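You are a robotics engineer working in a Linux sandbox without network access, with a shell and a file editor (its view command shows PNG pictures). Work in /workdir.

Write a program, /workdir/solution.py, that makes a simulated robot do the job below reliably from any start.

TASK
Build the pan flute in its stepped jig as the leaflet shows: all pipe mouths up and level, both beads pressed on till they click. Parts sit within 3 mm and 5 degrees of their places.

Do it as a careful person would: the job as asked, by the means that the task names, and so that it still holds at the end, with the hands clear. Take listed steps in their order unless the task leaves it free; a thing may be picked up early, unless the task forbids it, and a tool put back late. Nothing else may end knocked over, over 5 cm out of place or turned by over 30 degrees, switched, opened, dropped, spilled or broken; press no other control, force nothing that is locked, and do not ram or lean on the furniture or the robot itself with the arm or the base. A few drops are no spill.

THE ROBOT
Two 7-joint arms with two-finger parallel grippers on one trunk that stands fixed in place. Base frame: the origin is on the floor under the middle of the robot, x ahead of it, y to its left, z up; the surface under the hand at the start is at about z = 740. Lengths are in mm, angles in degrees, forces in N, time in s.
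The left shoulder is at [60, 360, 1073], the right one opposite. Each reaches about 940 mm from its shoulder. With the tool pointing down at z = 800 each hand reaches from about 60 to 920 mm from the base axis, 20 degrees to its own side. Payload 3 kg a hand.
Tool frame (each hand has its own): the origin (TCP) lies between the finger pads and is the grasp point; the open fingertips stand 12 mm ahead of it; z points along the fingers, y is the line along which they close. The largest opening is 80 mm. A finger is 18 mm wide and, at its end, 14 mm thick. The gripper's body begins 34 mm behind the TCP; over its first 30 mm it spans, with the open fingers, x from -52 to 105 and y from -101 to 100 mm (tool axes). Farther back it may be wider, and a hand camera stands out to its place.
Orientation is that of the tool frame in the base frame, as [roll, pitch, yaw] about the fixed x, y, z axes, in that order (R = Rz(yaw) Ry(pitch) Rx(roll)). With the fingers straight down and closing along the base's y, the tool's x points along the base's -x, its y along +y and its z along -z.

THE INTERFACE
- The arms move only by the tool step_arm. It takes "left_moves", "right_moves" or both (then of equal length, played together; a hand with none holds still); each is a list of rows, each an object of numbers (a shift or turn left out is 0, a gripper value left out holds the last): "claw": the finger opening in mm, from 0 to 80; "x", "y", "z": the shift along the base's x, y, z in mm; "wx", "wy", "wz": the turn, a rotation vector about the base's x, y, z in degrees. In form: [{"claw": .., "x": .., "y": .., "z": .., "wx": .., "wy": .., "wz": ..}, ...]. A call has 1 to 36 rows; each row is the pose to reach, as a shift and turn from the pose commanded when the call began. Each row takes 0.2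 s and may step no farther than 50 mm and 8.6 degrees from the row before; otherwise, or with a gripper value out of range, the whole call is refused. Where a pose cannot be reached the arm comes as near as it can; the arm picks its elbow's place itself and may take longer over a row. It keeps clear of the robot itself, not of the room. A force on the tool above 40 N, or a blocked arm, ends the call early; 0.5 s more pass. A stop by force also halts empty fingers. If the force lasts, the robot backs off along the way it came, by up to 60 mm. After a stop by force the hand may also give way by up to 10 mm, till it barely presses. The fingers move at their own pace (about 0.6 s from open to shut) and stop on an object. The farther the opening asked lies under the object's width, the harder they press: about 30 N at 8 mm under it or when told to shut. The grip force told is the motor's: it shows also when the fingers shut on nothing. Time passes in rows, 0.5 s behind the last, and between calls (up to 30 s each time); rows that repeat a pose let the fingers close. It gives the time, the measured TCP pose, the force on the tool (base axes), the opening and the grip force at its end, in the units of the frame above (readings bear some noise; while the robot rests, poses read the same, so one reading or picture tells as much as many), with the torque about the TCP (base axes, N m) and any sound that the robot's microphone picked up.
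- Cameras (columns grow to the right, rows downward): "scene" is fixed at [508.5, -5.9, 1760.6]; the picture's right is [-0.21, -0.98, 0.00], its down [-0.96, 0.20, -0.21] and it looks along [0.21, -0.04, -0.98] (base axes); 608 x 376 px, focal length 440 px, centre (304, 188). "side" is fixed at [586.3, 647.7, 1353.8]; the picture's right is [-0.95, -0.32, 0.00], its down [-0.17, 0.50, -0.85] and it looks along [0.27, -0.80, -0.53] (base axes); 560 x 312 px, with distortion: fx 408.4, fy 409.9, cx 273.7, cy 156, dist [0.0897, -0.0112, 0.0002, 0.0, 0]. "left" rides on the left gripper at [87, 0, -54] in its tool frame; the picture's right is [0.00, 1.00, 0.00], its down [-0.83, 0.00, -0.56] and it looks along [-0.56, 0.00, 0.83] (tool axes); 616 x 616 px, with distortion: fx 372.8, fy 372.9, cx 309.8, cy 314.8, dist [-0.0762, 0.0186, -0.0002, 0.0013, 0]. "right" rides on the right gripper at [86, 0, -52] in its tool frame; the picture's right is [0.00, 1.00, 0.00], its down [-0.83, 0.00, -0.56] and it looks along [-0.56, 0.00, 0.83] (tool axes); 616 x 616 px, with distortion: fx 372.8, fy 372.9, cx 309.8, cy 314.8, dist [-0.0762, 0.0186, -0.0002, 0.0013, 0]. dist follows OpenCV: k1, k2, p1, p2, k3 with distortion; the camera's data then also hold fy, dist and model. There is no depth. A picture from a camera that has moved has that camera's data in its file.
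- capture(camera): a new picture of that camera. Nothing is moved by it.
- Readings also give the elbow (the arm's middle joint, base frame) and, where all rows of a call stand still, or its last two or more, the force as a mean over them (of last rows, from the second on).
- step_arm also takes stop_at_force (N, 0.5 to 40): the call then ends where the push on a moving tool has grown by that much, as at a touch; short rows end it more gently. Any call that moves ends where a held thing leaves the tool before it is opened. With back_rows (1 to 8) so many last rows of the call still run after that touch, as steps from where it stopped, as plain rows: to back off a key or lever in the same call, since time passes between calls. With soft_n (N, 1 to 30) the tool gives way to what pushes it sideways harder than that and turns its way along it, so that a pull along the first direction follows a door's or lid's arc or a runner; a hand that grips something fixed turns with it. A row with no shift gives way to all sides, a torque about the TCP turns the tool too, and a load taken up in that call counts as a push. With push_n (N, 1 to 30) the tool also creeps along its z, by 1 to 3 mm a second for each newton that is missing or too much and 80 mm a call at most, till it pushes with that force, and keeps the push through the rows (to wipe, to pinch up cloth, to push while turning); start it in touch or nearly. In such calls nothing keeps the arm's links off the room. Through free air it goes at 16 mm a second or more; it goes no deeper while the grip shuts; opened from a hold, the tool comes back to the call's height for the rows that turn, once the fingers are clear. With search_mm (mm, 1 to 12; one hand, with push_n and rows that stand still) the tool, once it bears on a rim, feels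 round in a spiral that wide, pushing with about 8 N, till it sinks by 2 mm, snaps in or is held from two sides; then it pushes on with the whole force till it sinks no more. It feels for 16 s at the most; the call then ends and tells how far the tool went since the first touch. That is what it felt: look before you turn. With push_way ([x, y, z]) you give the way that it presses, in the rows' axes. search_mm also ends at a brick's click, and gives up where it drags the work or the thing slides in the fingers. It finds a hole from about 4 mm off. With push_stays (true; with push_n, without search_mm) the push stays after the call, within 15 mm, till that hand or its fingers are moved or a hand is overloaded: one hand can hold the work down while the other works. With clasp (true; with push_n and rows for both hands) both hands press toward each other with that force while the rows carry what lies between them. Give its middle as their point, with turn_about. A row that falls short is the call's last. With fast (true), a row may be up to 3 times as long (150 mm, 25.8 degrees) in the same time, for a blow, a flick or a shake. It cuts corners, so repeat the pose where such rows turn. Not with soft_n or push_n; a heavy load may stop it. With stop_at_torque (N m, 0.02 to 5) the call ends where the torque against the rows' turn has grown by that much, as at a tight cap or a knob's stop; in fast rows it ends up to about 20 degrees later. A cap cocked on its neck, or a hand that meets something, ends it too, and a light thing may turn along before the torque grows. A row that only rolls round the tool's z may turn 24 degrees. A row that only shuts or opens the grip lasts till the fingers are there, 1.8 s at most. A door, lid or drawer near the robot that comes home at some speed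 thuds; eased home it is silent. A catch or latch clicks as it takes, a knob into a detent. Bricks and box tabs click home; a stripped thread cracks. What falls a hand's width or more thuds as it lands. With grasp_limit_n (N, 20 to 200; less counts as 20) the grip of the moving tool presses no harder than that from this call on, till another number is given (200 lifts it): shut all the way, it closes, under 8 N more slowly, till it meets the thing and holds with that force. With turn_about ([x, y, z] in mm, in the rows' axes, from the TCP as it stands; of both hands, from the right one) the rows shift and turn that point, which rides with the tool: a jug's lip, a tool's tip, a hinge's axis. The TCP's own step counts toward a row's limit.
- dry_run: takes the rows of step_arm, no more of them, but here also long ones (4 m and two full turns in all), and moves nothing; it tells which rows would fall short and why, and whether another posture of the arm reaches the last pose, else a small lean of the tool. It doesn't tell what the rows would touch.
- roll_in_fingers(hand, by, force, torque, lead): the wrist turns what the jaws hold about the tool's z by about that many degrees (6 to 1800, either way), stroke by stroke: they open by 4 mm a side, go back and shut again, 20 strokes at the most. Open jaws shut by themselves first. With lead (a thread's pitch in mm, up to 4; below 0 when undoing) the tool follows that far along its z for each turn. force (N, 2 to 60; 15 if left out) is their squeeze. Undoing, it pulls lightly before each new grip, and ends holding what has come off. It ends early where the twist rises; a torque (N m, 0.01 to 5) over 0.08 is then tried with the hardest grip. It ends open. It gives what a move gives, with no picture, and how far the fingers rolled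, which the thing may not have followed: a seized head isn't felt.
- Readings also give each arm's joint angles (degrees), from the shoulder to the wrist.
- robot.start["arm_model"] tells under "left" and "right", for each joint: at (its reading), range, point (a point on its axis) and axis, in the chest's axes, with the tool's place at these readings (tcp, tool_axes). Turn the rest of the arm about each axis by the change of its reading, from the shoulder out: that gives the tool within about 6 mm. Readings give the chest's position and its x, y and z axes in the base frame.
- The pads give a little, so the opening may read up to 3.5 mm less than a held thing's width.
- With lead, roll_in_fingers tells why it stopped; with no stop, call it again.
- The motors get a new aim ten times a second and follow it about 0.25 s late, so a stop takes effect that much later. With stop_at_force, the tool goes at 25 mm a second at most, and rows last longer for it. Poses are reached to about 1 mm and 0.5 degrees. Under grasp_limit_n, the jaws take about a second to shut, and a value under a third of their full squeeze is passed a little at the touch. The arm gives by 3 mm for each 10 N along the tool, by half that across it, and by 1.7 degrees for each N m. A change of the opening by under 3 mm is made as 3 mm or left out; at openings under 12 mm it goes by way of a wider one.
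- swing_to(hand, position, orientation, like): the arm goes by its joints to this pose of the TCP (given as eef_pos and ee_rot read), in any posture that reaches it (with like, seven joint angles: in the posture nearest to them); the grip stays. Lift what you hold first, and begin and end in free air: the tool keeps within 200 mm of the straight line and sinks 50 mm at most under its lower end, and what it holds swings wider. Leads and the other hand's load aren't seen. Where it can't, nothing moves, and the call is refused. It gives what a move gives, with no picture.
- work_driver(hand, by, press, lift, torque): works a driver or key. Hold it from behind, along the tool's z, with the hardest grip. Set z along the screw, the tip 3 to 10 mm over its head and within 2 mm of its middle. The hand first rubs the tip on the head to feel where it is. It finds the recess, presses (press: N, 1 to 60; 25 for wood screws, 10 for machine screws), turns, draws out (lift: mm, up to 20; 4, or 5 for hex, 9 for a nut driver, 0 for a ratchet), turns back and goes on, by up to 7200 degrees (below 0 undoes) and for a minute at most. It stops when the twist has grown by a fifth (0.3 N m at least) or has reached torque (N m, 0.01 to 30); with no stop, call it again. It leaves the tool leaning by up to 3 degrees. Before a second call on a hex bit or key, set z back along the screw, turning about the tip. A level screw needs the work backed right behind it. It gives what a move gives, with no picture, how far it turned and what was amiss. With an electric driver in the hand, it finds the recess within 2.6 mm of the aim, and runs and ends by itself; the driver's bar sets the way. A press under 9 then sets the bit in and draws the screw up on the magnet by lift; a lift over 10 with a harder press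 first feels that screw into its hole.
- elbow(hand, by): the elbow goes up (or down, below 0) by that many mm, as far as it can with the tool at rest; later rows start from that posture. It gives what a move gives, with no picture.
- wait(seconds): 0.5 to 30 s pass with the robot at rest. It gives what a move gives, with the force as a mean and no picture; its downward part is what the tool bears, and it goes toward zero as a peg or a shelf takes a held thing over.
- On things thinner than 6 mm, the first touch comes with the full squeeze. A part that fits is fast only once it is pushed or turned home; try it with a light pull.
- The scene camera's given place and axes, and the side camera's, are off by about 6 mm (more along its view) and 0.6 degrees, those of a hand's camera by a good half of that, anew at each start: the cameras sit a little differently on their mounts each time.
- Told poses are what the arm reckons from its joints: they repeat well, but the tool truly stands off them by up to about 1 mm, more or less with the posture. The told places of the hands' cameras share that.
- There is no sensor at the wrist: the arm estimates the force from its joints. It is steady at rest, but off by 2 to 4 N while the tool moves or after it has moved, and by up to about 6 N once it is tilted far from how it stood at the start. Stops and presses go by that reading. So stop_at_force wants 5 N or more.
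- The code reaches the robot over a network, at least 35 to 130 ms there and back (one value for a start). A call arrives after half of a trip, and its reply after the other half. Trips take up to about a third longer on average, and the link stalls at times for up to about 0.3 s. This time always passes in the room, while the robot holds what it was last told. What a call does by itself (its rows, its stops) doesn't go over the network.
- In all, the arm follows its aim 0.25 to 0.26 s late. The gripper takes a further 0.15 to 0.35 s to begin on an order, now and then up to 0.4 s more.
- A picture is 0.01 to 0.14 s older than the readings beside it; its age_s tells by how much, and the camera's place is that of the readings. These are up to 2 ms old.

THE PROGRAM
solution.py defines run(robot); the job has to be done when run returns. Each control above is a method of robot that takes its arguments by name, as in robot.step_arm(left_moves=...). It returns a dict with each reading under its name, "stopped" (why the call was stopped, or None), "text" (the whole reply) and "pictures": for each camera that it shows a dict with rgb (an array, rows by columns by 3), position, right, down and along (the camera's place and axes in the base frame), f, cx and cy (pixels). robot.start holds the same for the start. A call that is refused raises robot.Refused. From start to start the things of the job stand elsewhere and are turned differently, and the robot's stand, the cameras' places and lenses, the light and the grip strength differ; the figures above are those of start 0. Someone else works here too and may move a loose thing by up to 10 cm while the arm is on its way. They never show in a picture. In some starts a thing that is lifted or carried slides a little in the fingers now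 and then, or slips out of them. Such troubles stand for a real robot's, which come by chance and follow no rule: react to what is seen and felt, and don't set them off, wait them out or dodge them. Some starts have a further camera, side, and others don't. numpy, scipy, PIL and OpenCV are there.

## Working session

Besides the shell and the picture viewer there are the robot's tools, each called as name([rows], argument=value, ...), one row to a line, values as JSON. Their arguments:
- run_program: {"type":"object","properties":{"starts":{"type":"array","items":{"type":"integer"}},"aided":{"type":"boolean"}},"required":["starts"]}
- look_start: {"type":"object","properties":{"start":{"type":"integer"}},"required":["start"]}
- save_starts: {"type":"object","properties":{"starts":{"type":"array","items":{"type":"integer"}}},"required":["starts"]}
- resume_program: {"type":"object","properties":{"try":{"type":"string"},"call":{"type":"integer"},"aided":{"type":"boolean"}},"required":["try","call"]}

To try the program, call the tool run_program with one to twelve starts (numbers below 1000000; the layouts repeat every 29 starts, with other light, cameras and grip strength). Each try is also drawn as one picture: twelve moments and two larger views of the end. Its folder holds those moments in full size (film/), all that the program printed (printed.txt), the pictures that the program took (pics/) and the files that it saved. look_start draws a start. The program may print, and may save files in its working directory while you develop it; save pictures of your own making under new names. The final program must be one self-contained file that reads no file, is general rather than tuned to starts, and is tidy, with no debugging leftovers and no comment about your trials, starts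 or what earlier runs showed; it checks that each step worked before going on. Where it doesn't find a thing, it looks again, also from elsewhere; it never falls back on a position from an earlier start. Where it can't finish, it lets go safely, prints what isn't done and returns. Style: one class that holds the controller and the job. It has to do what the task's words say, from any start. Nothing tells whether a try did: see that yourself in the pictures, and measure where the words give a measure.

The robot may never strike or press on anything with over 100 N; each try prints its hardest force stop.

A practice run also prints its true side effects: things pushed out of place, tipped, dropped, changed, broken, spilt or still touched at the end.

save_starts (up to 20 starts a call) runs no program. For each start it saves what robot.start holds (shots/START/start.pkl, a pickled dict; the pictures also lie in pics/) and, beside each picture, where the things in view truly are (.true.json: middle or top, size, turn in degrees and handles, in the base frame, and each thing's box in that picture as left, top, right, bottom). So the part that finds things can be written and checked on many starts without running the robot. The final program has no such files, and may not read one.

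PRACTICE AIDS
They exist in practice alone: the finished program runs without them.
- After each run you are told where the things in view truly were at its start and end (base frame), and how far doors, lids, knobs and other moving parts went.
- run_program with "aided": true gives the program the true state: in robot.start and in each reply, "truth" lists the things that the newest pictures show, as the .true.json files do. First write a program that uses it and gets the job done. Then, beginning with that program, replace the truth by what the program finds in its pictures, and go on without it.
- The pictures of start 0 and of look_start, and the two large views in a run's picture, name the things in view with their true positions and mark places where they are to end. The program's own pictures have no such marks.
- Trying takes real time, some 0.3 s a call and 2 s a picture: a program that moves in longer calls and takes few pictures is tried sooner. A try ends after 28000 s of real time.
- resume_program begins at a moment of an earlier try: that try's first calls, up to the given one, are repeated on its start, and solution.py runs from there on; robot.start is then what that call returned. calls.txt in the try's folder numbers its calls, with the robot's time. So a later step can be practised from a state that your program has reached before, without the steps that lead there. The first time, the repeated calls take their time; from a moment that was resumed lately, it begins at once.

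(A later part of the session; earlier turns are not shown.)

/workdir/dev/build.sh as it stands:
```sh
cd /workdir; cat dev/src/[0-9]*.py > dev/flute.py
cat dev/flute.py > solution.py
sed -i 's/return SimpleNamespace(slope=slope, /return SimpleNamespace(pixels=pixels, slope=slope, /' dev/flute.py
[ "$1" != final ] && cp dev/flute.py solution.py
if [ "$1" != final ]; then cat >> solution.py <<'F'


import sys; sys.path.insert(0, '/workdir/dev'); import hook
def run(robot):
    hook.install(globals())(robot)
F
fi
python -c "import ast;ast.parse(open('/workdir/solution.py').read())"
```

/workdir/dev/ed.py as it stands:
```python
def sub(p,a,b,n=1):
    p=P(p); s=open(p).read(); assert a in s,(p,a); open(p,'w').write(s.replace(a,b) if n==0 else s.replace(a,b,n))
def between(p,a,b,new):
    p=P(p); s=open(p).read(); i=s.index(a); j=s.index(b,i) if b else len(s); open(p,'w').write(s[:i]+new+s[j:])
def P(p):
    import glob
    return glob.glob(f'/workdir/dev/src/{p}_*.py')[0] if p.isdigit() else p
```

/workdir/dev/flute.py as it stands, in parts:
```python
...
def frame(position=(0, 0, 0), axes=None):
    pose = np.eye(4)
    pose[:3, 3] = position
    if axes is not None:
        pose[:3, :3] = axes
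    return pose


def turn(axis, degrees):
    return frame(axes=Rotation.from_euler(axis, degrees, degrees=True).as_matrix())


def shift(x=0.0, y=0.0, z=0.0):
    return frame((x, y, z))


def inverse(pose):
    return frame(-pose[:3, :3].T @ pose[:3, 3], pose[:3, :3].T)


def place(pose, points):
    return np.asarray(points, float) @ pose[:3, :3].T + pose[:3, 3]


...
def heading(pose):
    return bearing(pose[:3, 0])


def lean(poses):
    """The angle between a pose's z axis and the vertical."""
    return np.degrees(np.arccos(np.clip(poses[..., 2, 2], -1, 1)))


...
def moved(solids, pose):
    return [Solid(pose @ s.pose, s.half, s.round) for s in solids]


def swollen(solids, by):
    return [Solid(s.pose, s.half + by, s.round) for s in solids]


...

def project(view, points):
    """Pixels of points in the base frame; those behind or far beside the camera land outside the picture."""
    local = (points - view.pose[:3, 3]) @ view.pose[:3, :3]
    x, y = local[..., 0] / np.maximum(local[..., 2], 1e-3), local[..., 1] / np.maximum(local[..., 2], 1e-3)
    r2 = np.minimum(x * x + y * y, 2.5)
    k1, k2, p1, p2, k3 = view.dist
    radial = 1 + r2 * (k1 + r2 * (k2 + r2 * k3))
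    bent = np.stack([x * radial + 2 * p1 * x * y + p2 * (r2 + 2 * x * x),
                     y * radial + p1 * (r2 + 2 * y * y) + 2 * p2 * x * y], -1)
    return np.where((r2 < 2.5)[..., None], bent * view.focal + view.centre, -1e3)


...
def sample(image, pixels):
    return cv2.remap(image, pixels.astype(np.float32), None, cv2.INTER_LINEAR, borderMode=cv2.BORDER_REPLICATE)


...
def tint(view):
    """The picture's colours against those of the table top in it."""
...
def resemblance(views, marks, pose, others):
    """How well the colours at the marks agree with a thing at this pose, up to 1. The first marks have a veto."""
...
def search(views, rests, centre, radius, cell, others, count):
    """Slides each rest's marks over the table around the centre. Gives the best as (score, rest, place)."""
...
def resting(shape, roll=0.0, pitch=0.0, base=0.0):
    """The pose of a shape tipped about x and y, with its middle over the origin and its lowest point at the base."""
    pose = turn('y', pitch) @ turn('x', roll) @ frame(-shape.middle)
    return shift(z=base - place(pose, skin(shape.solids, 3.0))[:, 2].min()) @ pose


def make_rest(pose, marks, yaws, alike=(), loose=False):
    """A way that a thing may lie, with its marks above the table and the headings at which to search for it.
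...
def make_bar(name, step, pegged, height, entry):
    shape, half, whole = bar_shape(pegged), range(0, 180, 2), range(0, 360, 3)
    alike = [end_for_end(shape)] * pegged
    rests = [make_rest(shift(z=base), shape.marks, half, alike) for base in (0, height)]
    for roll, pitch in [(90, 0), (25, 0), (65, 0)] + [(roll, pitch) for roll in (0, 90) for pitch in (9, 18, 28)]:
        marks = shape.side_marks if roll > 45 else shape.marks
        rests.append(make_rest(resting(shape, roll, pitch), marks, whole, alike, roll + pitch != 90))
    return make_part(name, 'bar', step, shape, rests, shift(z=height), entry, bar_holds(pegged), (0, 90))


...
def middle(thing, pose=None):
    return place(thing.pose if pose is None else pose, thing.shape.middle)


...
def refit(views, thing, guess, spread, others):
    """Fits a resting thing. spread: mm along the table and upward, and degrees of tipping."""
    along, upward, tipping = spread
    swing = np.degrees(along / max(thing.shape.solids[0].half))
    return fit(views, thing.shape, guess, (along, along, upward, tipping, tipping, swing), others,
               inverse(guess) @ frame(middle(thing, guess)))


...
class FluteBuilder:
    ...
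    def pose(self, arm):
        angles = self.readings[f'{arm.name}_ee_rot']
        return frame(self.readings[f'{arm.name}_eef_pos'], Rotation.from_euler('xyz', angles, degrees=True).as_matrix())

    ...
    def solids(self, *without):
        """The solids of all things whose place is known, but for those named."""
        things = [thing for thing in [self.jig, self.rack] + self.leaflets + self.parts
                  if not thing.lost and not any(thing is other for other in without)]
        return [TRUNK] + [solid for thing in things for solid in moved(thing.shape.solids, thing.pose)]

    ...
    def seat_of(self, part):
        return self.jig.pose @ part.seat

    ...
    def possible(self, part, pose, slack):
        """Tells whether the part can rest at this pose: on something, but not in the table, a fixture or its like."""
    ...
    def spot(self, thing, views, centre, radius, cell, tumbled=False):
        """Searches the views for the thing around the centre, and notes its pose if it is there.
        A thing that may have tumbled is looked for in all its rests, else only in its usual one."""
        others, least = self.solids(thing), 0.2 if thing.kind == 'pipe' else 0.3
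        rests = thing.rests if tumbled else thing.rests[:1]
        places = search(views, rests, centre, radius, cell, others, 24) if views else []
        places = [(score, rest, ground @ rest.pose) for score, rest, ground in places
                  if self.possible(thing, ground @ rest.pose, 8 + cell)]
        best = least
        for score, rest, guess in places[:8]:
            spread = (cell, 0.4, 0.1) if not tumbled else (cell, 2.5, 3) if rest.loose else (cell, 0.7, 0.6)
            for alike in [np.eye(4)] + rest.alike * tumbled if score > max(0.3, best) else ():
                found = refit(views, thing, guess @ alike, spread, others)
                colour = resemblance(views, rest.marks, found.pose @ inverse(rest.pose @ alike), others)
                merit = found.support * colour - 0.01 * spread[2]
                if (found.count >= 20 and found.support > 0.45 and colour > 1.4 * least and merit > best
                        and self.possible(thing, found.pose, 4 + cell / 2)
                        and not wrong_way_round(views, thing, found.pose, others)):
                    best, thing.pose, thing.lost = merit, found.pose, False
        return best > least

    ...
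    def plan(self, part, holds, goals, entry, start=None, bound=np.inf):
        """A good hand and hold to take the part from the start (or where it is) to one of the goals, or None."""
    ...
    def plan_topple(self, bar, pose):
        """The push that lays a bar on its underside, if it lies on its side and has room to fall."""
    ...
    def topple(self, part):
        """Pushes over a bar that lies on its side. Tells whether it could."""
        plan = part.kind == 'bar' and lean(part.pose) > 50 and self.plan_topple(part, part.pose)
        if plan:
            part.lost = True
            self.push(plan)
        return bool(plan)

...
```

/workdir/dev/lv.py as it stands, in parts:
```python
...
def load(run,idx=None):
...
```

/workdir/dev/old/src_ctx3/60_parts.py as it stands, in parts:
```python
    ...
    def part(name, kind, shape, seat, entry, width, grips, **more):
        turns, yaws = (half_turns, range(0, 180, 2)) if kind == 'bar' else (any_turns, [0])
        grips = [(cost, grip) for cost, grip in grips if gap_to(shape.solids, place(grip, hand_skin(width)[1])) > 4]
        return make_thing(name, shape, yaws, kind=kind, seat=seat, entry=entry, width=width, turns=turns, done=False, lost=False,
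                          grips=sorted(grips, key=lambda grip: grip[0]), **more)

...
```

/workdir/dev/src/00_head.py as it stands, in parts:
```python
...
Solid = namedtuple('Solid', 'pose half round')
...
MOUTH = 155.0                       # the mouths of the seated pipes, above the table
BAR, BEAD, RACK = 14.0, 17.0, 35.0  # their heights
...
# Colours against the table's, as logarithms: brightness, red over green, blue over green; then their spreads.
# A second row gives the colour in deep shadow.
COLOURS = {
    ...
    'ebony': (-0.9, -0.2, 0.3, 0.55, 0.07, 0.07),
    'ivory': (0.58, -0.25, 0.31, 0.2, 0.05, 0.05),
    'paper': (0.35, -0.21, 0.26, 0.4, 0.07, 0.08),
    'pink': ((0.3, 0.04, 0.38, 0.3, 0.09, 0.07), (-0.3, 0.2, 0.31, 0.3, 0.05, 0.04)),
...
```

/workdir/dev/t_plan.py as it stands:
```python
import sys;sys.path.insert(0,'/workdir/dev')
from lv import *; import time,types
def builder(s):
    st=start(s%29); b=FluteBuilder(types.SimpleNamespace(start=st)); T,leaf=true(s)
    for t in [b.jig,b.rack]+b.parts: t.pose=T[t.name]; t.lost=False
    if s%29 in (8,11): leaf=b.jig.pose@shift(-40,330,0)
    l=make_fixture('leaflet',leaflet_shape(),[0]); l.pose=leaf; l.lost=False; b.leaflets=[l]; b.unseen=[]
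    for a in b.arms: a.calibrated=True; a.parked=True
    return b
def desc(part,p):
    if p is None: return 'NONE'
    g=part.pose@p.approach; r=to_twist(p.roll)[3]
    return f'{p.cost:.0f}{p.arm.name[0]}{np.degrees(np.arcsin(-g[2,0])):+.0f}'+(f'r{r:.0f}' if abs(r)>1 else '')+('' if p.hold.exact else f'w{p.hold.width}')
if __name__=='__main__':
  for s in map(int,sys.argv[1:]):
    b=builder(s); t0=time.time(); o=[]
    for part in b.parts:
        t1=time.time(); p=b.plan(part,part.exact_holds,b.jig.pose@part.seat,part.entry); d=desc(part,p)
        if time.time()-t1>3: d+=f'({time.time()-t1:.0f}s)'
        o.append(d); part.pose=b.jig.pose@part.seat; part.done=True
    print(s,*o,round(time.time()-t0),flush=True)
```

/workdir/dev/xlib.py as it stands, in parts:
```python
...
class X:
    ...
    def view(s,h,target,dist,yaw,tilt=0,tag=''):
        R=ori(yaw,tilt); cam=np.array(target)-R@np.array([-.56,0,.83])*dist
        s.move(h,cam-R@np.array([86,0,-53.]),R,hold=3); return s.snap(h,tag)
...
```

View /workdir/v/m.png

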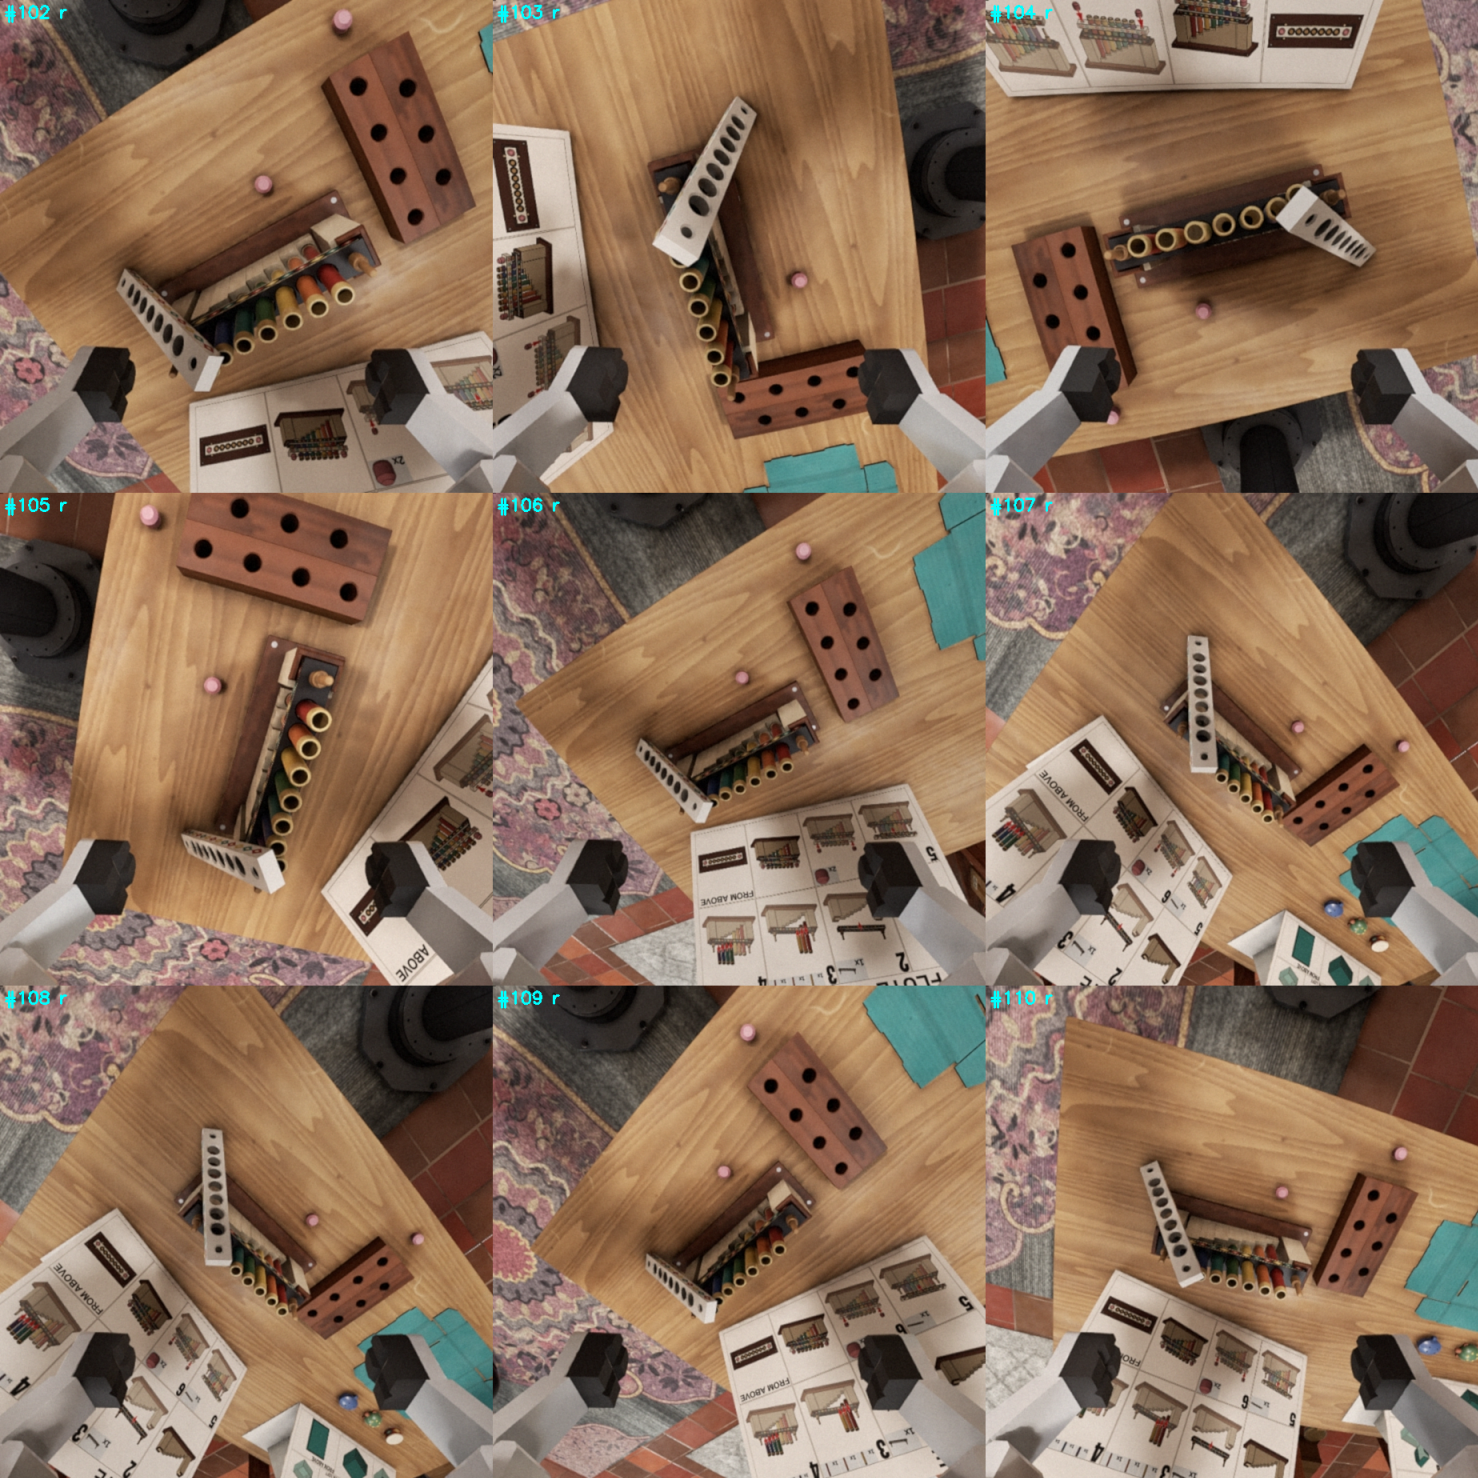

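```bash
cd /workdir && cat > dev/e13.py <<'E'
from ed import *
sub('60',"""    rests = [make_rest(shift(z=base), shape.marks, half, alike) for base in (0, height)]
    for roll, pitch in [(90, 0), (25, 0), (65, 0)] + [(roll, pitch) for roll in (0, 90) for pitch in (9, 18, 28)]:
        marks = shape.side_marks if roll > 45 else shape.marks
        rests.append(make_rest(resting(shape, roll, pitch), marks, whole, alike, roll + pitch != 90))
""","""    rests = [make_rest(shift(z=base), shape.marks, half, alike, base > 0) for base in (0, RACK, height, MOUTH)]
    for roll, pitch in [(90, 0), (25, 0), (65, 0), *product((0, 90), range(9, 80, 9))]:
        marks = shape.side_marks if roll > 45 else shape.marks
        rests.append(make_rest(resting(shape, roll, pitch), marks, whole, alike, (roll, pitch) != (90, 0)))
""")
sub('70',"""        plan = part.kind == 'bar' and lean(part.pose) > 50 and self.plan_topple(part, part.pose)
""","""        plan = part.kind == 'bar' and abs(part.pose[2, 1]) > 0.76 and self.plan_topple(part, part.pose)
""")
E
cd dev && python e13.py && cd .. && sh dev/build.sh && cat > dev/t_546.py <<'E'
from lv import *; from ck import ck
import time
b=ck('036_start546/ck_276.pkl'); part=b.parts[-3]
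for ids,c,r in (([102,103],(732.8,-84.9,740),240),([102,103,104,105],(732.8,-84.9,740),240),([104,105,106,107],(765,-84.9,740),380),([107,108,109,110],(765,-84.9,740),380)):
    D,V=load('036_start546',ids); t=time.time(); part.lost=True
    ok=b.spot(part,V,np.array(c),r,3.,True)
    print(ids,ok,middle(part).round(1),round(lean(part.pose)),part.pose[2,:3],'%.1fs'%(time.time()-t))
t=time.time(); p=b.plan(part,part.exact_holds,b.seat_of(part),part.entry); print(p and (p.cost,p.arm.name,p.hold.pose[:3,3],lean(part.pose@p.approach)),time.time()-t)
E
python dev/t_546.py; ls runs | grep 021_; python dev/t_drop.py $(ls runs | grep 021_) 2>&1 | cut -c1-170
```

```text
[102, 103] False [732.7 -84.9 918.4] 0 [ 0. -0.  1.] 7.9s
[102, 103, 104, 105] False [732.7 -84.9 918.4] 0 [ 0. -0.  1.] 14.0s
[104, 105, 106, 107] False [732.7 -84.9 918.4] 0 [ 0. -0.  1.] 24.1s
[107, 108, 109, 110] False [732.7 -84.9 918.4] 0 [ 0. -0.  1.] 30.3s
(np.float64(0.9483929818412624), 'right', array([21.,  0., 14.]), np.float64(179.72325199169666)) 0.08637166023254395
021_start201
021_start205
021_start209
021_start210
021_start216
021_start223
201 red pipe [110, 111] found [ 637. -187.  749.] lean 89 err 1.0  | true [([637.0, -187.0, 748.0], 90)] 5.7s
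201 orange pipe [115, 116] found [ 739. -138.  807.] lean 0 err 5.5 BAD | true [([738.0, -137.0, 812.0], 0)] 5.1s
201 yellow pipe [120, 121] found [ 669. -190.  748.] lean 90 err 0.4  | true [([669.0, -190.0, 748.0], 90)] 5.8s
201 green pipe [125, 126] NONE  | true [([691.0, -55.0, 790.0], 0)] 5.1s
201 teal pipe [130, 131] found [ 724. -203.  776.] lean 124 err 8.1 BAD | true [([725.0, -205.0, 768.0], 78)] 5.5s
201 blue pipe [135, 136] found [ 857. -115.  748.] lean 90 err 1.5  | true [([857.0, -114.0, 748.0], 90)] 5.3s
201 purple pipe [140, 141] found [759. -49. 776.] lean 1 err 0.8  | true [([759.0, -48.0, 776.0], 0)] 4.5s
201 first bead [145, 146] found [ 710. -101.  749.] lean 3 err 0.6  | true [([852.0, -161.0, 749.0], 0), ([710.0, -101.0, 749.0], 0)] 3.4s
201 upper bar [151, 152] found [ 688. -254.  754.] lean 3 err 0.8  | true [([688.0, -254.0, 753.0], 170)] 7.7s
205 yellow pipe [26, 27] found [601.  -2. 749.] lean 90 err 1.2  | true [([600.0, -3.0, 748.0], 90)] 5.9s
205 purple pipe [34, 35] found [733.  10. 748.] lean 90 err 1.9  | true [([732.0, 8.0, 748.0], 90)] 5.3s
205 first bead [39, 40] found [726. -27. 762.] lean 90 err 1.4  | true [([658.0, -77.0, 749.0], 0), ([726.0, -28.0, 761.0], 90)] 2.4s
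205 second bead [44, 45] found [726. -28. 759.] lean 93 err 1.6  | true [([168.0, -80.0, 55.0], 90), ([726.0, -28.0, 761.0], 90)] 2.5s
205 upper bar [49, 50] found [ 900. -206.  747.] lean 0 err 1.7  | true [([900.0, -204.0, 747.0], 0)] 7.9s
209 red pipe [20, 21] found [764. 108. 807.] lean 0 err 1.6  | true [([763.0, 107.0, 808.0], 0)] 4.8s
209 orange pipe [25, 26] found [660.  96. 800.] lean 0 err 0.7  | true [([661.0, 96.0, 800.0], 0)] 5.2s
209 yellow pipe [30, 31] found [740.  13. 805.] lean 0 err 1.3  | true [([740.0, 13.0, 806.0], 0)] 5.1s
209 blue pipe [38, 39] NONE  | true [([674.0, 78.0, 780.0], 0)] 5.2s
209 purple pipe [43, 44] found [885. 118. 748.] lean 90 err 0.5  | true [([885.0, 118.0, 748.0], 90)] 5.3s
209 second bead [49, 50] NONE  | true [([72.0, -82.0, 14.0], 90), ([652.0, 30.0, 749.0], 0)] 5.1s
209 upper bar [54, 55] found [ 702. -240.  748.] lean 0 err 0.7  | true [([702.0, -240.0, 747.0], 180)] 6.7s
210 red pipe [15, 16] found [630.  -2. 815.] lean 1 err 5.3 BAD | true [([630.0, -3.0, 820.0], 0)] 4.6s
210 orange pipe [20, 21] found [513. 177. 749.] lean 90 err 1.0  | true [([513.0, 178.0, 748.0], 90)] 4.9s
210 yellow pipe [25, 26] found [616. -83. 749.] lean 90 err 0.9  | true [([616.0, -83.0, 748.0], 90)] 5.0s
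210 green pipe [30, 31] found [721. 109. 827.] lean 0 err 0.9  | true [([720.0, 109.0, 826.0], 0)] 4.3s
210 second bead [38, 39] found [381. 192. 753.] lean 129 err 3.3  | true [([379.0, 193.0, 750.0], 129), ([657.0, -91.0, 749.0], 0)] 2.3s
210 upper bar [48, 49] found [475. -45. 746.] lean 0 err 1.1  | true [([476.0, -45.0, 747.0], 0)] 6.8s
216 red pipe [15, 16] found [850.  10. 806.] lean 0 err 1.7  | true [([850.0, 10.0, 808.0], 0)] 5.2s
216 orange pipe [20, 21] found [923.  25. 748.] lean 90 err 0.8  | true [([923.0, 26.0, 748.0], 90)] 5.4s
216 green pipe [26, 27] found [788.  15. 748.] lean 91 err 0.5  | true [([788.0, 15.0, 748.0], 90)] 5.2s
216 teal pipe [31, 32] found [687. -84. 749.] lean 90 err 0.7  | true [([687.0, -84.0, 748.0], 90)] 4.9s
216 blue pipe [36, 37] found [712. -85. 748.] lean 90 err 0.2  | true [([712.0, -85.0, 748.0], 90)] 5.3s
216 purple pipe [41, 42] found [771.  43. 784.] lean 90 err 0.7  | true [([770.0, 43.0, 784.0], 90)] 4.3s
216 first bead [46, 47] found [734. -30. 749.] lean 1 err 0.3  | true [([734.0, -30.0, 749.0], 0), ([604.0, -372.0, 749.0], 0)] 2.5s
216 second bead [51, 52] found [ 697. -306.  752.] lean 3 err 2.9  | true [([734.0, -30.0, 749.0], 0), ([696.0, -306.0, 749.0], 0)] 2.4s
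216 upper bar [56, 57] found [ 937. -213.  748.] lean 1 err 1.3  | true [([937.0, -212.0, 747.0], 0)] 7.3s
223 red pipe [20, 21] found [848.  36. 748.] lean 90 err 1.6  | true [([849.0, 37.0, 748.0], 90)] 5.5s
223 orange pipe [25, 26] found [684. 100. 800.] lean 1 err 1.3  | true [([685.0, 101.0, 800.0], 1)] 5.3s
223 yellow pipe [30, 31] found [662. -38. 747.] lean 89 err 2.2  | true [([664.0, -38.0, 748.0], 90)] 5.7s
223 green pipe [35, 36] found [666. 134. 749.] lean 90 err 5.1 BAD | true [([670.0, 137.0, 748.0], 90)] 5.4s
223 teal pipe [40, 41] found [ 651. -102.  748.] lean 90 err 1.0  | true [([652.0, -102.0, 748.0], 90)] 5.6s
223 blue pipe [45, 46] found [689.  94. 758.] lean 75 err 1.6  | true [([689.0, 95.0, 757.0], 75)] 5.5s
223 purple pipe [50, 51] found [645. 130. 748.] lean 90 err 9.4 BAD | true [([648.0, 130.0, 757.0], 105)] 5.3s
223 upper bar [57, 58] found [603. -89. 758.] lean 8 err 1.5  | true [([603.0, -90.0, 759.0], 172)] 8.0s
```

```bash
cd /workdir && grep -n "range(9, 80" dev/src/60*.py; grep -n "TRUE\|upper" runs/036_start546/printed.txt | head; cat > dev/t_546.py <<'E'
from lv import *; from ck import ck
import time
b=ck('036_start546/ck_276.pkl'); part=b.parts[-3]; part.lost=True
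for ids,c,r in (([102,103],(732.8,-84.9,740),240),([102,103,104,105],(732.8,-84.9,740),240)):
    D,V=load('036_start546',ids); t=time.time(); others=b.solids(part)
    for score,rest,g in search(V,part.rests,np.array(c),r,3.,others,24)[:12]:
        guess=g@rest.pose; f=refit(V,part,guess,(3,2.5,3),others)
        print(ids,round(score,2),middle(part,guess).round(),guess[2,:3],round(heading(guess)),b.possible(part,guess,11),'|',middle(part,f.pose).round(),f.pose[2,:3],round(f.support,2),f.count,round(resemblance(V,rest.marks,f.pose@inverse(rest.pose),others),2),b.possible(part,f.pose,5.5))
E
python dev/t_546.py
```

```text
78:    for roll, pitch in [(90, 0), (25, 0), (65, 0), *product((0, 90), range(9, 80, 9))]:
13:DROPPED upper bar at [ 743. -186.  966.] t 619.6
14:TROUBLE t=626 n=275 upper bar : the upper bar slipped out of the fingers
15:TROUBLE t=684 n=294 upper bar : the upper bar is nowhere to be seen
16:TROUBLE t=753 n=313 upper bar : the upper bar is nowhere to be seen
17:TROUBLE t=818 n=331 upper bar : the upper bar is nowhere to be seen
18:TROUBLE t=887 n=350 upper bar : the upper bar is nowhere to be seen
19:TROUBLE t=954 n=368 upper bar : the upper bar is nowhere to be seen
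20:TROUBLE t=1025 n=386 upper bar : the upper bar is nowhere to be seen
21:TROUBLE t=1099 n=404 upper bar : the upper bar is nowhere to be seen
22:Not in place: upper bar, first bead, second bead (the upper bar is nowhere to be seen).
[102, 103] 0.76 [ 772. -136.  843.] [-0.95  0.31  0.  ] 21 False | [ 769. -142.  839.] [-0.96  0.29 -0.07] 0.13 211 0.18 False
[102, 103] 0.53 [ 877. -196.  812.] [-0.59  0.81  0.  ] -69 False | [ 870. -199.  812.] [-0.6   0.8  -0.02] 0.21 636 0.47 False
[102, 103] 0.5 [ 775. -133.  839.] [-0.89  0.45  0.  ] 9 False | [ 774. -136.  838.] [-0.89  0.46 -0.04] 0.15 273 0.48 False
[102, 103] 0.49 [ 844. -196.  839.] [-0.89  0.45  0.  ] -18 True | [ 840. -203.  839.] [-0.91  0.41  0.06] 0.1 546 0.4 True
[102, 103] 0.48 [ 889. -205.  800.] [-0.45  0.89  0.  ] -75 False | [ 883. -204.  794.] [-0.47  0.88 -0.02] 0.23 651 0.39 False
[102, 103] 0.47 [ 790. -154.  832.] [-0.81  0.59  0.  ] -42 True | [ 792. -153.  833.] [-0.75  0.66  0.03] 0.19 399 0.24 True
[102, 103] 0.46 [934.  65. 800.] [-0.45  0.89  0.  ] 42 False | [935.  65. 801.] [-0.47  0.88  0.04] 0.26 287 0.56 False
[102, 103] 0.45 [ 865. -184.  823.] [-0.71  0.71  0.  ] -54 False | [ 864. -187.  824.] [-0.72  0.69 -0.08] 0.17 618 0.47 False
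[102, 103] 0.44 [ 847. -187.  832.] [-0.81  0.59  0.  ] -18 True | [ 851. -189.  836.] [-0.78  0.62 -0.01] 0.17 603 0.43 False
[102, 103] 0.43 [ 898. -217.  785.] [-0.31  0.95  0.  ] -81 False | [ 891. -218.  782.] [-0.24  0.97 -0.09] 0.2 648 0.31 False
[102, 103] 0.42 [943.  56. 785.] [-0.31  0.95  0.  ] 54 True | [946.  54. 784.] [-0.26  0.97  0.02] 0.23 202 0.61 False
[102, 103] 0.42 [922.  62. 812.] [-0.59  0.81  0.  ] 33 True | [923.  61. 812.] [-0.57  0.82  0.01] 0.16 405 0.45 False
[102, 103, 104, 105] 0.51 [919.  23. 832.] [-0.81  0.59  0.  ] 33 True | [921.  25. 833.] [-0.72  0.69  0.03] 0.12 582 0.22 True
[102, 103, 104, 105] 0.49 [ 895. -187.  800.] [-0.45  0.89  0.  ] -87 False | [ 888. -188.  797.] [-0.48  0.86 -0.15] 0.25 1236 0.45 False
[102, 103, 104, 105] 0.48 [ 877. -199.  812.] [-0.59  0.81  0.  ] -69 False | [ 872. -201.  808.] [-0.6   0.8  -0.05] 0.17 1252 0.42 False
[102, 103, 104, 105] 0.47 [964.  80. 823.] [-0.71  0.71  0.  ] 42 False | [971.  73. 825.] [-0.72  0.69  0.04] 0.25 341 0.26 False
[102, 103, 104, 105] 0.46 [ 907. -181.  785.] [-0.31  0.95  0.  ] -96 False | [ 902. -184.  778.] [-0.33  0.93 -0.13] 0.3 1260 0.45 False
[102, 103, 104, 105] 0.46 [913.  20. 839.] [-0.89  0.45  0.  ] 12 True | [913.  14. 837.] [-0.89  0.45  0.03] 0.21 606 0.33 True
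[102, 103, 104, 105] 0.44 [937.  56. 812.] [-0.59  0.81  0.  ] 54 True | [943.  59. 818.] [-0.53  0.84  0.03] 0.26 619 0.34 True
[102, 103, 104, 105] 0.43 [952.   5. 823.] [-0.71  0.71  0.  ] 24 False | [953.  16. 827.] [-0.68  0.71 -0.17] 0.68 304 0.31 False
[102, 103, 104, 105] 0.42 [ 907. -214.  770.] [-0.16  0.99  0.  ] -93 False | [ 905. -211.  763.] [-0.17  0.97 -0.19] 0.29 1236 0.42 False
[102, 103, 104, 105] 0.42 [ 913. -184.  756.] [0.   0.91 0.42] -105 True | [ 922. -182.  755.] [-0.01  0.93  0.37] 0.28 1124 0.47 False
[102, 103, 104, 105] 0.42 [943.  47. 800.] [-0.45  0.89  0.  ] 60 True | [947.  45. 799.] [-0.45  0.89  0.04] 0.3 616 0.41 False
[102, 103, 104, 105] 0.41 [ 868. -190.  823.] [-0.71  0.71  0.  ] -72 True | [ 866. -191.  824.] [-0.72  0.7   0.02] 0.18 1251 0.39 True
```

```bash
cd /workdir && cat > dev/t_546b.py <<'E'
from lv import *; from ck import ck
import time
b=ck('036_start546/ck_276.pkl'); part=b.parts[-3]; part.lost=True; others=b.solids(part)
D,V=load('036_start546',range(102,111))
best=None
for yaw in range(0,360,15):
  for pitch in (45,54,63):
    for roll in (-25,0,25):
        g=shift(727,-185,830)@turn('z',yaw)@turn('y',pitch)@turn('x',roll)@frame(-part.shape.middle)
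        if resemblance(V,part.shape.marks,g,others)>0.2:
            f=refit(V,part,g,(5,4,5),others)
            if best is None or f.support>best.support: best=f; print(yaw,pitch,roll,f.support,Rotation.from_matrix(f.pose[:3,:3]).as_euler('ZYX',degrees=True),middle(part,f.pose))
for ids in ([0,1],[0,1,2,3],[2,3,4,5],[5,6,7,8]):
    W=[V[i] for i in ids]
    print(ids,resemblance(W,part.shape.marks,best.pose,others),[ round(float(resemblance(W,[(n,1.,p)],best.pose,others)),2) for n,w,p in part.shape.marks])
    print([(round(s,2),middle(part,g@r.pose).round(),(r.pose)[2,:3],round(heading(g))) for s,r,g in search(W,part.rests,np.array([727,-185,740]),20,3.,others,3)])
for v in V:
    px=project(v,place(best.pose,part.shape.marks[0][2])); c=sample(tint(v),px[None])[0]; print(v.id,np.median(c,0),c.std(0))
E
python dev/t_546b.py
```

```text
225 45 0 0.9045732720888441 [-124.92   52.81   23.75] [ 726.82 -185.29  829.93]
[0, 1] 0.24557528 [0.16, 0.0, 0.03, 0.75]
[(0.29, array([ 727., -182.,  828.]), array([-0.81,  0.  ,  0.59]), -126), (0.28, array([ 727., -188.,  818.]), array([-0.71,  0.  ,  0.71]), -129), (0.27, array([ 727., -191.,  807.]), array([-0.59,  0.  ,  0.81]), -129)]
[0, 1, 2, 3] 0.2526374 [0.17, 0.0, 0.08, 0.66]
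[(0.25, array([ 724., -188.,  818.]), array([-0.71,  0.  ,  0.71]), -135), (0.25, array([ 736., -176.,  828.]), array([-0.81,  0.  ,  0.59]), -123), (0.23, array([ 727., -191.,  807.]), array([-0.59,  0.  ,  0.81]), -129)]
[2, 3, 4, 5] 0.2830436 [0.19, 0.0, 0.06, 0.63]
[(0.23, array([ 727., -185.,  828.]), array([-0.81,  0.  ,  0.59]), -129), (0.22, array([ 724., -188.,  818.]), array([-0.71,  0.  ,  0.71]), -135), (0.22, array([ 715., -173.,  793.]), array([-0.45,  0.  ,  0.89]), -135)]
[5, 6, 7, 8] 0.31197217 [0.21, 0.01, 0.01, 0.62]
[(0.28, array([ 727., -182.,  828.]), array([-0.81,  0.  ,  0.59]), -126), (0.27, array([ 733., -182.,  818.]), array([-0.71,  0.  ,  0.71]), -129), (0.22, array([ 736., -179.,  807.]), array([-0.59,  0.  ,  0.81]), -132)]
102 [ 0.12 -0.15  0.22] [0.1  0.02 0.01]
103 [ 0.21 -0.16  0.23] [0.09 0.02 0.02]
104 [ 0.15 -0.15  0.22] [0.15 0.03 0.03]
105 [ 0.18 -0.15  0.21] [0.08 0.02 0.01]
106 [ 0.17 -0.14  0.22] [0.1  0.02 0.02]
107 [ 0.26 -0.18  0.25] [0.08 0.01 0.01]
108 [ 0.27 -0.18  0.25] [0.08 0.02 0.01]
109 [ 0.19 -0.15  0.22] [0.1  0.02 0.02]
110 [ 0.19 -0.16  0.23] [0.06 0.01 0.01]
```

```bash
cd /workdir && cat > dev/e14.py <<'E'
from ed import *
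sub('00',"""    'ivory': (0.58, -0.25, 0.31, 0.2, 0.05, 0.05),
""","""    'ivory': ((0.58, -0.25, 0.31, 0.2, 0.05, 0.05), (0.2, -0.16, 0.23, 0.15, 0.03, 0.03)),
""")
sub('00',"in deep shadow.","in the shade.")
E
cd dev && python e14.py && cd .. && sh dev/build.sh && sed -i 's/((\[102,103\],(732.8,-84.9,740),240),(\[102,103,104,105\],(732.8,-84.9,740),240))/(([102,103],(732.8,-84.9,740),240),([102,103,104,105],(732.8,-84.9,740),240),([104,105,106,107],(765,-84.9,740),380))/' dev/t_546.py && python dev/t_546.py
```

```text
[102, 103] 0.73 [ 775. -139.  843.] [-0.95  0.31  0.  ] 33 False | [ 776. -134.  840.] [-0.97  0.26  0.02] 0.12 145 0.34 False
[102, 103] 0.54 [ 697. -292.  823.] [-0.71  0.71  0.  ] -78 True | [ 691. -294.  824.] [-0.71  0.71  0.03] 0.22 386 0.32 True
[102, 103] 0.53 [ 883. -190.  800.] [-0.45  0.89  0.  ] -78 False | [ 884. -188.  798.] [-0.47  0.88 -0.03] 0.24 644 0.53 False
[102, 103] 0.52 [ 874. -196.  812.] [-0.59  0.81  0.  ] -69 False | [ 869. -199.  813.] [-0.6   0.8  -0.02] 0.2 637 0.4 False
[102, 103] 0.52 [ 901. -193.  785.] [-0.31  0.95  0.  ] -87 False | [ 901. -195.  783.] [-0.39  0.91  0.13] 0.23 618 0.42 False
[102, 103] 0.51 [ 865. -139.  839.] [-0.89  0.45  0.  ] -51 True | [ 862. -133.  836.] [-0.85  0.52 -0.06] 0.17 640 0.41 True
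[102, 103] 0.51 [ 727. -184.  828.] [-0.81  0.    0.59] -129 True | [ 727. -185.  830.] [-0.8   0.23  0.56] 0.91 636 0.73 True
[102, 103] 0.5 [ 778. -133.  839.] [-0.89  0.45  0.  ] 9 False | [ 779. -131.  839.] [-0.9   0.43  0.04] 0.19 294 0.59 False
[102, 103] 0.5 [ 856. -142.  832.] [-0.81  0.59  0.  ] -39 True | [ 852. -147.  836.] [-0.83  0.55  0.11] 0.23 653 0.46 True
[102, 103] 0.49 [ 904. -202.  770.] [-0.16  0.99  0.  ] -93 False | [ 900. -204.  770.] [-0.2   0.96 -0.18] 0.31 641 0.43 False
[102, 103] 0.47 [ 727. -184.  818.] [-0.71  0.    0.71] -126 True | [ 725. -185.  818.] [-0.77  0.05  0.63] 0.41 628 0.52 False
[102, 103] 0.47 [ 841. -196.  839.] [-0.89  0.45  0.  ] -6 True | [ 839. -200.  840.] [-0.88  0.48  0.02] 0.11 488 0.42 True
[102, 103, 104, 105] 0.54 [961.  47. 770.] [-0.16  0.99  0.  ] 66 False | [967.  50. 773.] [-0.23  0.97 -0.  ] 0.29 625 0.45 False
[102, 103, 104, 105] 0.53 [964.  50. 756.] [0.   0.91 0.42] -108 True | [959.  54. 756.] [0.01 0.93 0.38] 0.25 828 0.49 True
[102, 103, 104, 105] 0.52 [ 904. -193.  785.] [-0.31  0.95  0.  ] -84 False | [ 898. -196.  778.] [-0.39  0.92 -0.06] 0.21 1165 0.5 False
[102, 103, 104, 105] 0.52 [946.  35. 785.] [-0.31  0.95  0.  ] 66 True | [955.  34. 786.] [-0.23  0.97  0.04] 0.32 676 0.4 True
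[102, 103, 104, 105] 0.51 [904.  20. 839.] [-0.89  0.45  0.  ] 0 True | [903.  27. 835.] [-0.89  0.44 -0.08] 0.29 752 0.21 True
[102, 103, 104, 105] 0.51 [ 892. -187.  800.] [-0.45  0.89  0.  ] -81 False | [ 889. -191.  795.] [-0.49  0.86 -0.11] 0.22 1200 0.51 False
[102, 103, 104, 105] 0.51 [973.  44. 754.] [0. 1. 0.] -108 False | [974.  47. 753.] [ 0.03  1.   -0.07] 0.43 763 0.54 False
[102, 103, 104, 105] 0.49 [ 907. -202.  770.] [-0.16  0.99  0.  ] -90 False | [ 905. -193.  767.] [-0.22  0.95 -0.2 ] 0.29 1226 0.47 False
[102, 103, 104, 105] 0.49 [967.  80. 823.] [-0.71  0.71  0.  ] 45 False | [973.  80. 827.] [-0.7   0.71  0.03] 0.27 335 0.14 False
[102, 103, 104, 105] 0.49 [922.   2. 832.] [-0.81  0.59  0.  ] 51 True | [925.  -1. 834.] [-0.8   0.59 -0.03] 0.16 568 0.42 True
[102, 103, 104, 105] 0.48 [ 907. -187.  756.] [0.   0.91 0.42] -99 True | [ 901. -184.  749.] [0.03 0.9  0.43] 0.24 1311 0.45 False
[102, 103, 104, 105] 0.47 [ 886. -193.  812.] [-0.59  0.81  0.  ] -78 False | [ 884. -195.  810.] [-0.59  0.8  -0.05] 0.21 1192 0.47 False
[104, 105, 106, 107] 0.78 [1059.  284.  754.] [0. 1. 0.] -177 True | [1057.  284.  752.] [0.06 1.   0.02] 0.22 317 0.8 False
[104, 105, 106, 107] 0.77 [1059.  293.  756.] [0.   0.91 0.42] -177 True | [1061.  295.  758.] [0.05 0.71 0.71] 0.73 318 0.78 False
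[104, 105, 106, 107] 0.74 [1050.  269.  770.] [-0.16  0.99  0.  ] 12 True | [1046.  267.  767.] [-0.14  0.99 -0.02] 0.21 400 0.7 True
[104, 105, 106, 107] 0.69 [1062.  251.  785.] [-0.31  0.95  0.  ] 24 True | [1063.  247.  782.] [-0.33  0.94 -0.03] 0.17 459 0.6 True
[104, 105, 106, 107] 0.65 [1062.  242.  800.] [-0.45  0.89  0.  ] 36 True | [1063.  233.  793.] [-0.46  0.88 -0.05] 0.16 438 0.47 False
[104, 105, 106, 107] 0.65 [1014.  206.  823.] [-0.71  0.71  0.  ] 78 True | [1014.  220.  834.] [-0.64  0.76  0.1 ] 0.27 377 0.25 False
[104, 105, 106, 107] 0.65 [1002.  269.  785.] [-0.31  0.95  0.  ] 6 True | [1008.  271.  790.] [-0.18  0.98 -0.07] 0.23 335 0.49 False
[104, 105, 106, 107] 0.64 [972. 245. 800.] [-0.45  0.89  0.  ] 21 True | [970. 249. 802.] [-0.49  0.87  0.02] 0.13 403 0.62 True
[104, 105, 106, 107] 0.64 [993. 209. 832.] [-0.81  0.59  0.  ] 84 True | [990. 216. 837.] [-0.66  0.75 -0.01] 0.28 414 0.22 False
[104, 105, 106, 107] 0.61 [903. 272. 832.] [-0.81  0.59  0.  ] 12 True | [897. 276. 832.] [-0.78  0.63 -0.01] 0.37 316 0.14 True
[104, 105, 106, 107] 0.61 [1053.  224.  812.] [-0.59  0.81  0.  ] 33 True | [1054.  225.  814.] [-0.57  0.82 -0.01] 0.2 367 0.66 True
[104, 105, 106, 107] 0.61 [933. 245. 812.] [-0.59  0.81  0.  ] 39 True | [937. 248. 817.] [-0.55  0.84 -0.02] 0.2 383 0.53 False
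```

```bash
cd /workdir && cat > dev/e15.py <<'E'
from ed import *
sub('30',"""def project(view, points):""","""def masked(view, solids):
    \"\"\"The view, less what it shows of the solids and of all that is in front of them.\"\"\"
    screens = [Solid(frame(0.9 * (view.pose - s.pose)[:3, 3]) @ s.pose, 0.1 * s.half, s.round) for s in solids]
    return SimpleNamespace(**{**vars(view), 'solids': view.solids + screens})


def project(view, points):""")
sub('70',"""        rests = thing.rests if tumbled else thing.rests[:1]
""","""        rests = thing.rests if tumbled else thing.rests[:1]
        if tumbled and thing.shape.marks[0][0] == 'ivory':
            paper = [solid for leaflet in self.leaflets for solid in moved(leaflet.shape.solids, leaflet.pose)]
            views = [masked(view, swollen(paper, 6)) for view in views]
""")
E
cd dev && python e15.py && cd .. && sh dev/build.sh && cat > dev/t_546c.py <<'E'
from lv import *; from ck import ck
import time
b=ck('036_start546/ck_276.pkl'); part=b.parts[-3]; print(len(b.leaflets),[l.pose[:3,3] for l in b.leaflets])
for ids,c,r in (([102,103],(732.8,-84.9,740),240),([102,103,104,105],(732.8,-84.9,740),240),([104,105,106,107],(765,-84.9,740),380),([107,108,109,110],(765,-84.9,740),380)):
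    D,V=load('036_start546',ids); t=time.time(); part.lost=True
    ok=b.spot(part,V,np.array(c),r,3.,True)
    print(ids,ok,middle(part).round(1),round(lean(part.pose)),part.pose[2,:3],'%.1fs'%(time.time()-t))
    if ok:
        t=time.time(); p=b.plan(part,part.exact_holds,b.seat_of(part),part.entry); print(p and (p.cost,p.arm.name,p.hold.pose[:3,3],lean(part.pose@p.approach)),time.time()-t)
E
python dev/t_546c.py; ls runs | tr '\n' ' '
```

```text
2 [array([1035.55,  -90.99,  742.16]), array([1085.61,  515.01,  741.34])]
[102, 103] True [ 726.6 -185.1  829.5] 56 [-0.8   0.23  0.56] 7.8s
(np.float64(5.852221208268741), 'right', array([21.  ,  0.  , 16.62]), np.float64(146.51647310855677)) 0.7914903163909912
[102, 103, 104, 105] True [ 726.7 -185.3  829.6] 56 [-0.8   0.23  0.56] 13.3s
(np.float64(5.872236580204698), 'right', array([21.  ,  0.  , 16.62]), np.float64(146.43105961963423)) 0.7960448265075684
[104, 105, 106, 107] False [ 726.7 -185.3  829.6] 56 [-0.8   0.23  0.56] 23.9s
[107, 108, 109, 110] True [ 727.  -185.3  830.1] 56 [-0.8   0.24  0.55] 31.0s
(np.float64(5.885985312888501), 'right', array([21.  ,  0.  , 16.62]), np.float64(146.06950068857137)) 0.7920613288879395
003_start4 004_start4 005_start12 006_start7 006_start9 007_start9 008_start29 008_start32 008_start33 008_start34 008_start37 008_start40 008_start41 008_start43 008_start48 008_start51 008_start54 008_start56 009_start9 010_start9 011_start9 012_start9 013_start100 013_start102 013_start103 013_start104 013_start105 013_start107 014_start4 015_start4 016_start103 016_start9 017_start0 017_start104 017_start107 017_start4 018_start104 018_start107 018_start27 018_start3 018_start4 018_start8 019_start12 019_start19 019_start22 019_start3 020_start12 020_start19 020_start22 020_start3 021_start201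 021_start205 021_start209 021_start210 021_start216 021_start223 022_start233 022_start236 022_start240 022_start252 023_start261 023_start264 023_start273 023_start280 023_start283 023_start286 024_start291 024_start295 024_start299 024_start300 024_start301 024_start311 024_start313 024_start314 024_start316 024_start318 025_start321 025_start325 025_start326 025_start332 025_start334 025_start335 026_start406 026_start407 026_start408 026_start409 026_start410 026_start411 026_start412 026_start413 026_start414 026_start415 026_start416 026_start417 027_start418 027_start419 027_start420 027_start421 027_start422 027_start423 027_start424 027_start425 027_start426 027_start427 027_start428 027_start429 028_start325 029_start430 029_start431 029_start432 029_start433 029_start434 029_start438 029_start447 029_start454 029_start457 029_start460 029_start467 029_start476 030_start500 030_start501 030_start502 030_start503 030_start504 030_start505 030_start506 030_start507 030_start508 030_start509 030_start510 030_start511 031_start506 032_start506 033_start506 034_start525 034_start531 034_start534 034_start541 034_start544 034_start547 035_start534 036_start520 036_start523 036_start527 036_start533 036_start538 036_start546 
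```

```bash
cd /workdir && rm -f dev/faults.txt && (python dev/t_survey.py v/s1.png $(ls runs | grep -E "^026_|^029_start43[0-4]") > /tmp/s1.txt 2>&1 & python dev/t_survey.py v/s2.png $(ls runs | grep -E "^027_") > /tmp/s2.txt 2>&1; wait); cat /tmp/s1.txt /tmp/s2.txt; echo 036_start523/ck_270.pkl > dev/resume.txt
```

```text
026_start406 0 2 0.7 0.2 1.2 0.8 1.1 1.0 1.0 0.9 0.9 0.6 0.6 1.3 14
026_start407 1 2 0.5 0.5 1.2 0.8 1.3 1.0 0.9 0.7 0.9 0.8 0.2 0.2 14
026_start408 2 2 0.9 0.5 1.5 1.3 0.8 1.4 0.6 0.2 1.3 0.2 0.6 0.9 15
026_start409 3 2 2.2 2.0 2.5 2.6 2.5 2.7 2.5 2.6 2.5 1.4 1.7 2.4 14
026_start410 4 2 1.6 1.6 1.9 1.4 1.6 1.4 1.6 1.4 1.6 0.4 1.4 1.6 15
026_start411 5 2 3.1 3.5 3.0 3.0 3.4 3.4 3.2 3.1 3.5 2.5 2.8 3.5 12
026_start412 6 2 0.3 0.9 0.9 0.7 0.9 0.8 0.7 0.7 0.7 1.2 0.5 0.5 14
026_start413 7 2 2.1 2.4 1.9 2.1 1.6 2.1 1.6 1.9 3.8 1.8 1.5 1.9 15
026_start414 8 2 1.1 1.2 1.3 1.3 1.7 1.5 1.3 1.2 1.3 0.4 1.3 0.7 15
026_start415 9 2 0.6 0.3 0.7 0.7 0.8 0.7 0.7 0.6 0.7 1.0 0.4 0.9 14
026_start416 10 2 0.4 0.4 1.1 0.6 0.8 0.6 0.7 0.2 0.7 0.3 0.6 0.7 14
026_start417 11 2 1.5 1.1 1.6 1.8 1.8 1.9 1.7 1.6 1.8 0.2 2.0 1.4 13
029_start430 24 2 0.3 0.5 1.0 0.5 1.1 0.8 0.7 0.5 0.7 1.2 0.4 0.3 11
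029_start431 25 1 0.3 1.2 0.3 0.4 0.2 0.4 0.1 0.1 0.1 1.6 0.7 0.3 10
029_start432 26 1 1.1 0.9 0.8 1.1 1.0 1.0 0.9 0.9 1.1 0.6 0.6 0.5 10
029_start433 27 2 0.9 0.7 0.9 1.0 1.1 1.2 0.7 0.5 0.7 1.0 1.3 0.5 10
029_start434 28 2 0.5 0.0 0.7 0.6 0.8 0.7 0.6 0.4 0.6 0.7 0.4 0.6 10
027_start418 12 1 0.5 1.6 0.2 0.5 0.2 0.3 0.1 0.4 0.1 1.9 0.8 0.9 14
027_start419 13 2 1.1 0.5 1.1 1.0 1.2 1.2 1.0 1.0 1.2 0.5 0.7 0.7 14
027_start420 14 2 1.1 0.7 1.3 1.5 1.6 1.6 1.2 1.0 1.6 0.9 0.7 0.8 13
027_start421 15 2 0.5 0.6 0.3 0.7 0.6 0.8 0.4 0.5 0.4 1.7 1.5 0.7 14
027_start422 16 2 1.3 1.8 0.8 1.2 0.8 1.3 1.2 1.3 1.2 1.4 1.3 1.0 13
027_start423 17 2 1.2 1.3 1.2 1.3 1.4 1.6 1.1 1.1 1.3 1.2 1.5 1.1 15
027_start424 18 1 2.9 3.3 3.5 2.7 3.7 2.7 3.2 3.0 3.1 3.8 2.6 2.6 12
027_start425 19 2 0.7 1.0 1.4 1.4 1.4 1.4 0.9 1.1 1.2 0.8 0.5 0.7 13
027_start426 20 2 0.6 1.0 0.5 0.6 0.6 0.8 0.5 0.5 0.5 0.7 0.8 0.3 15
027_start427 21 2 2.5 1.9 2.2 1.6 2.3 1.7 2.1 2.0 2.4 1.5 1.8 1.9 15
027_start428 22 2 1.2 1.4 1.5 1.5 1.6 1.7 1.2 1.0 1.7 0.7 0.8 1.4 13
027_start429 23 1 1.1 1.8 1.4 1.2 1.3 1.5 1.3 1.3 1.5 1.4 1.0 0.8 14
```

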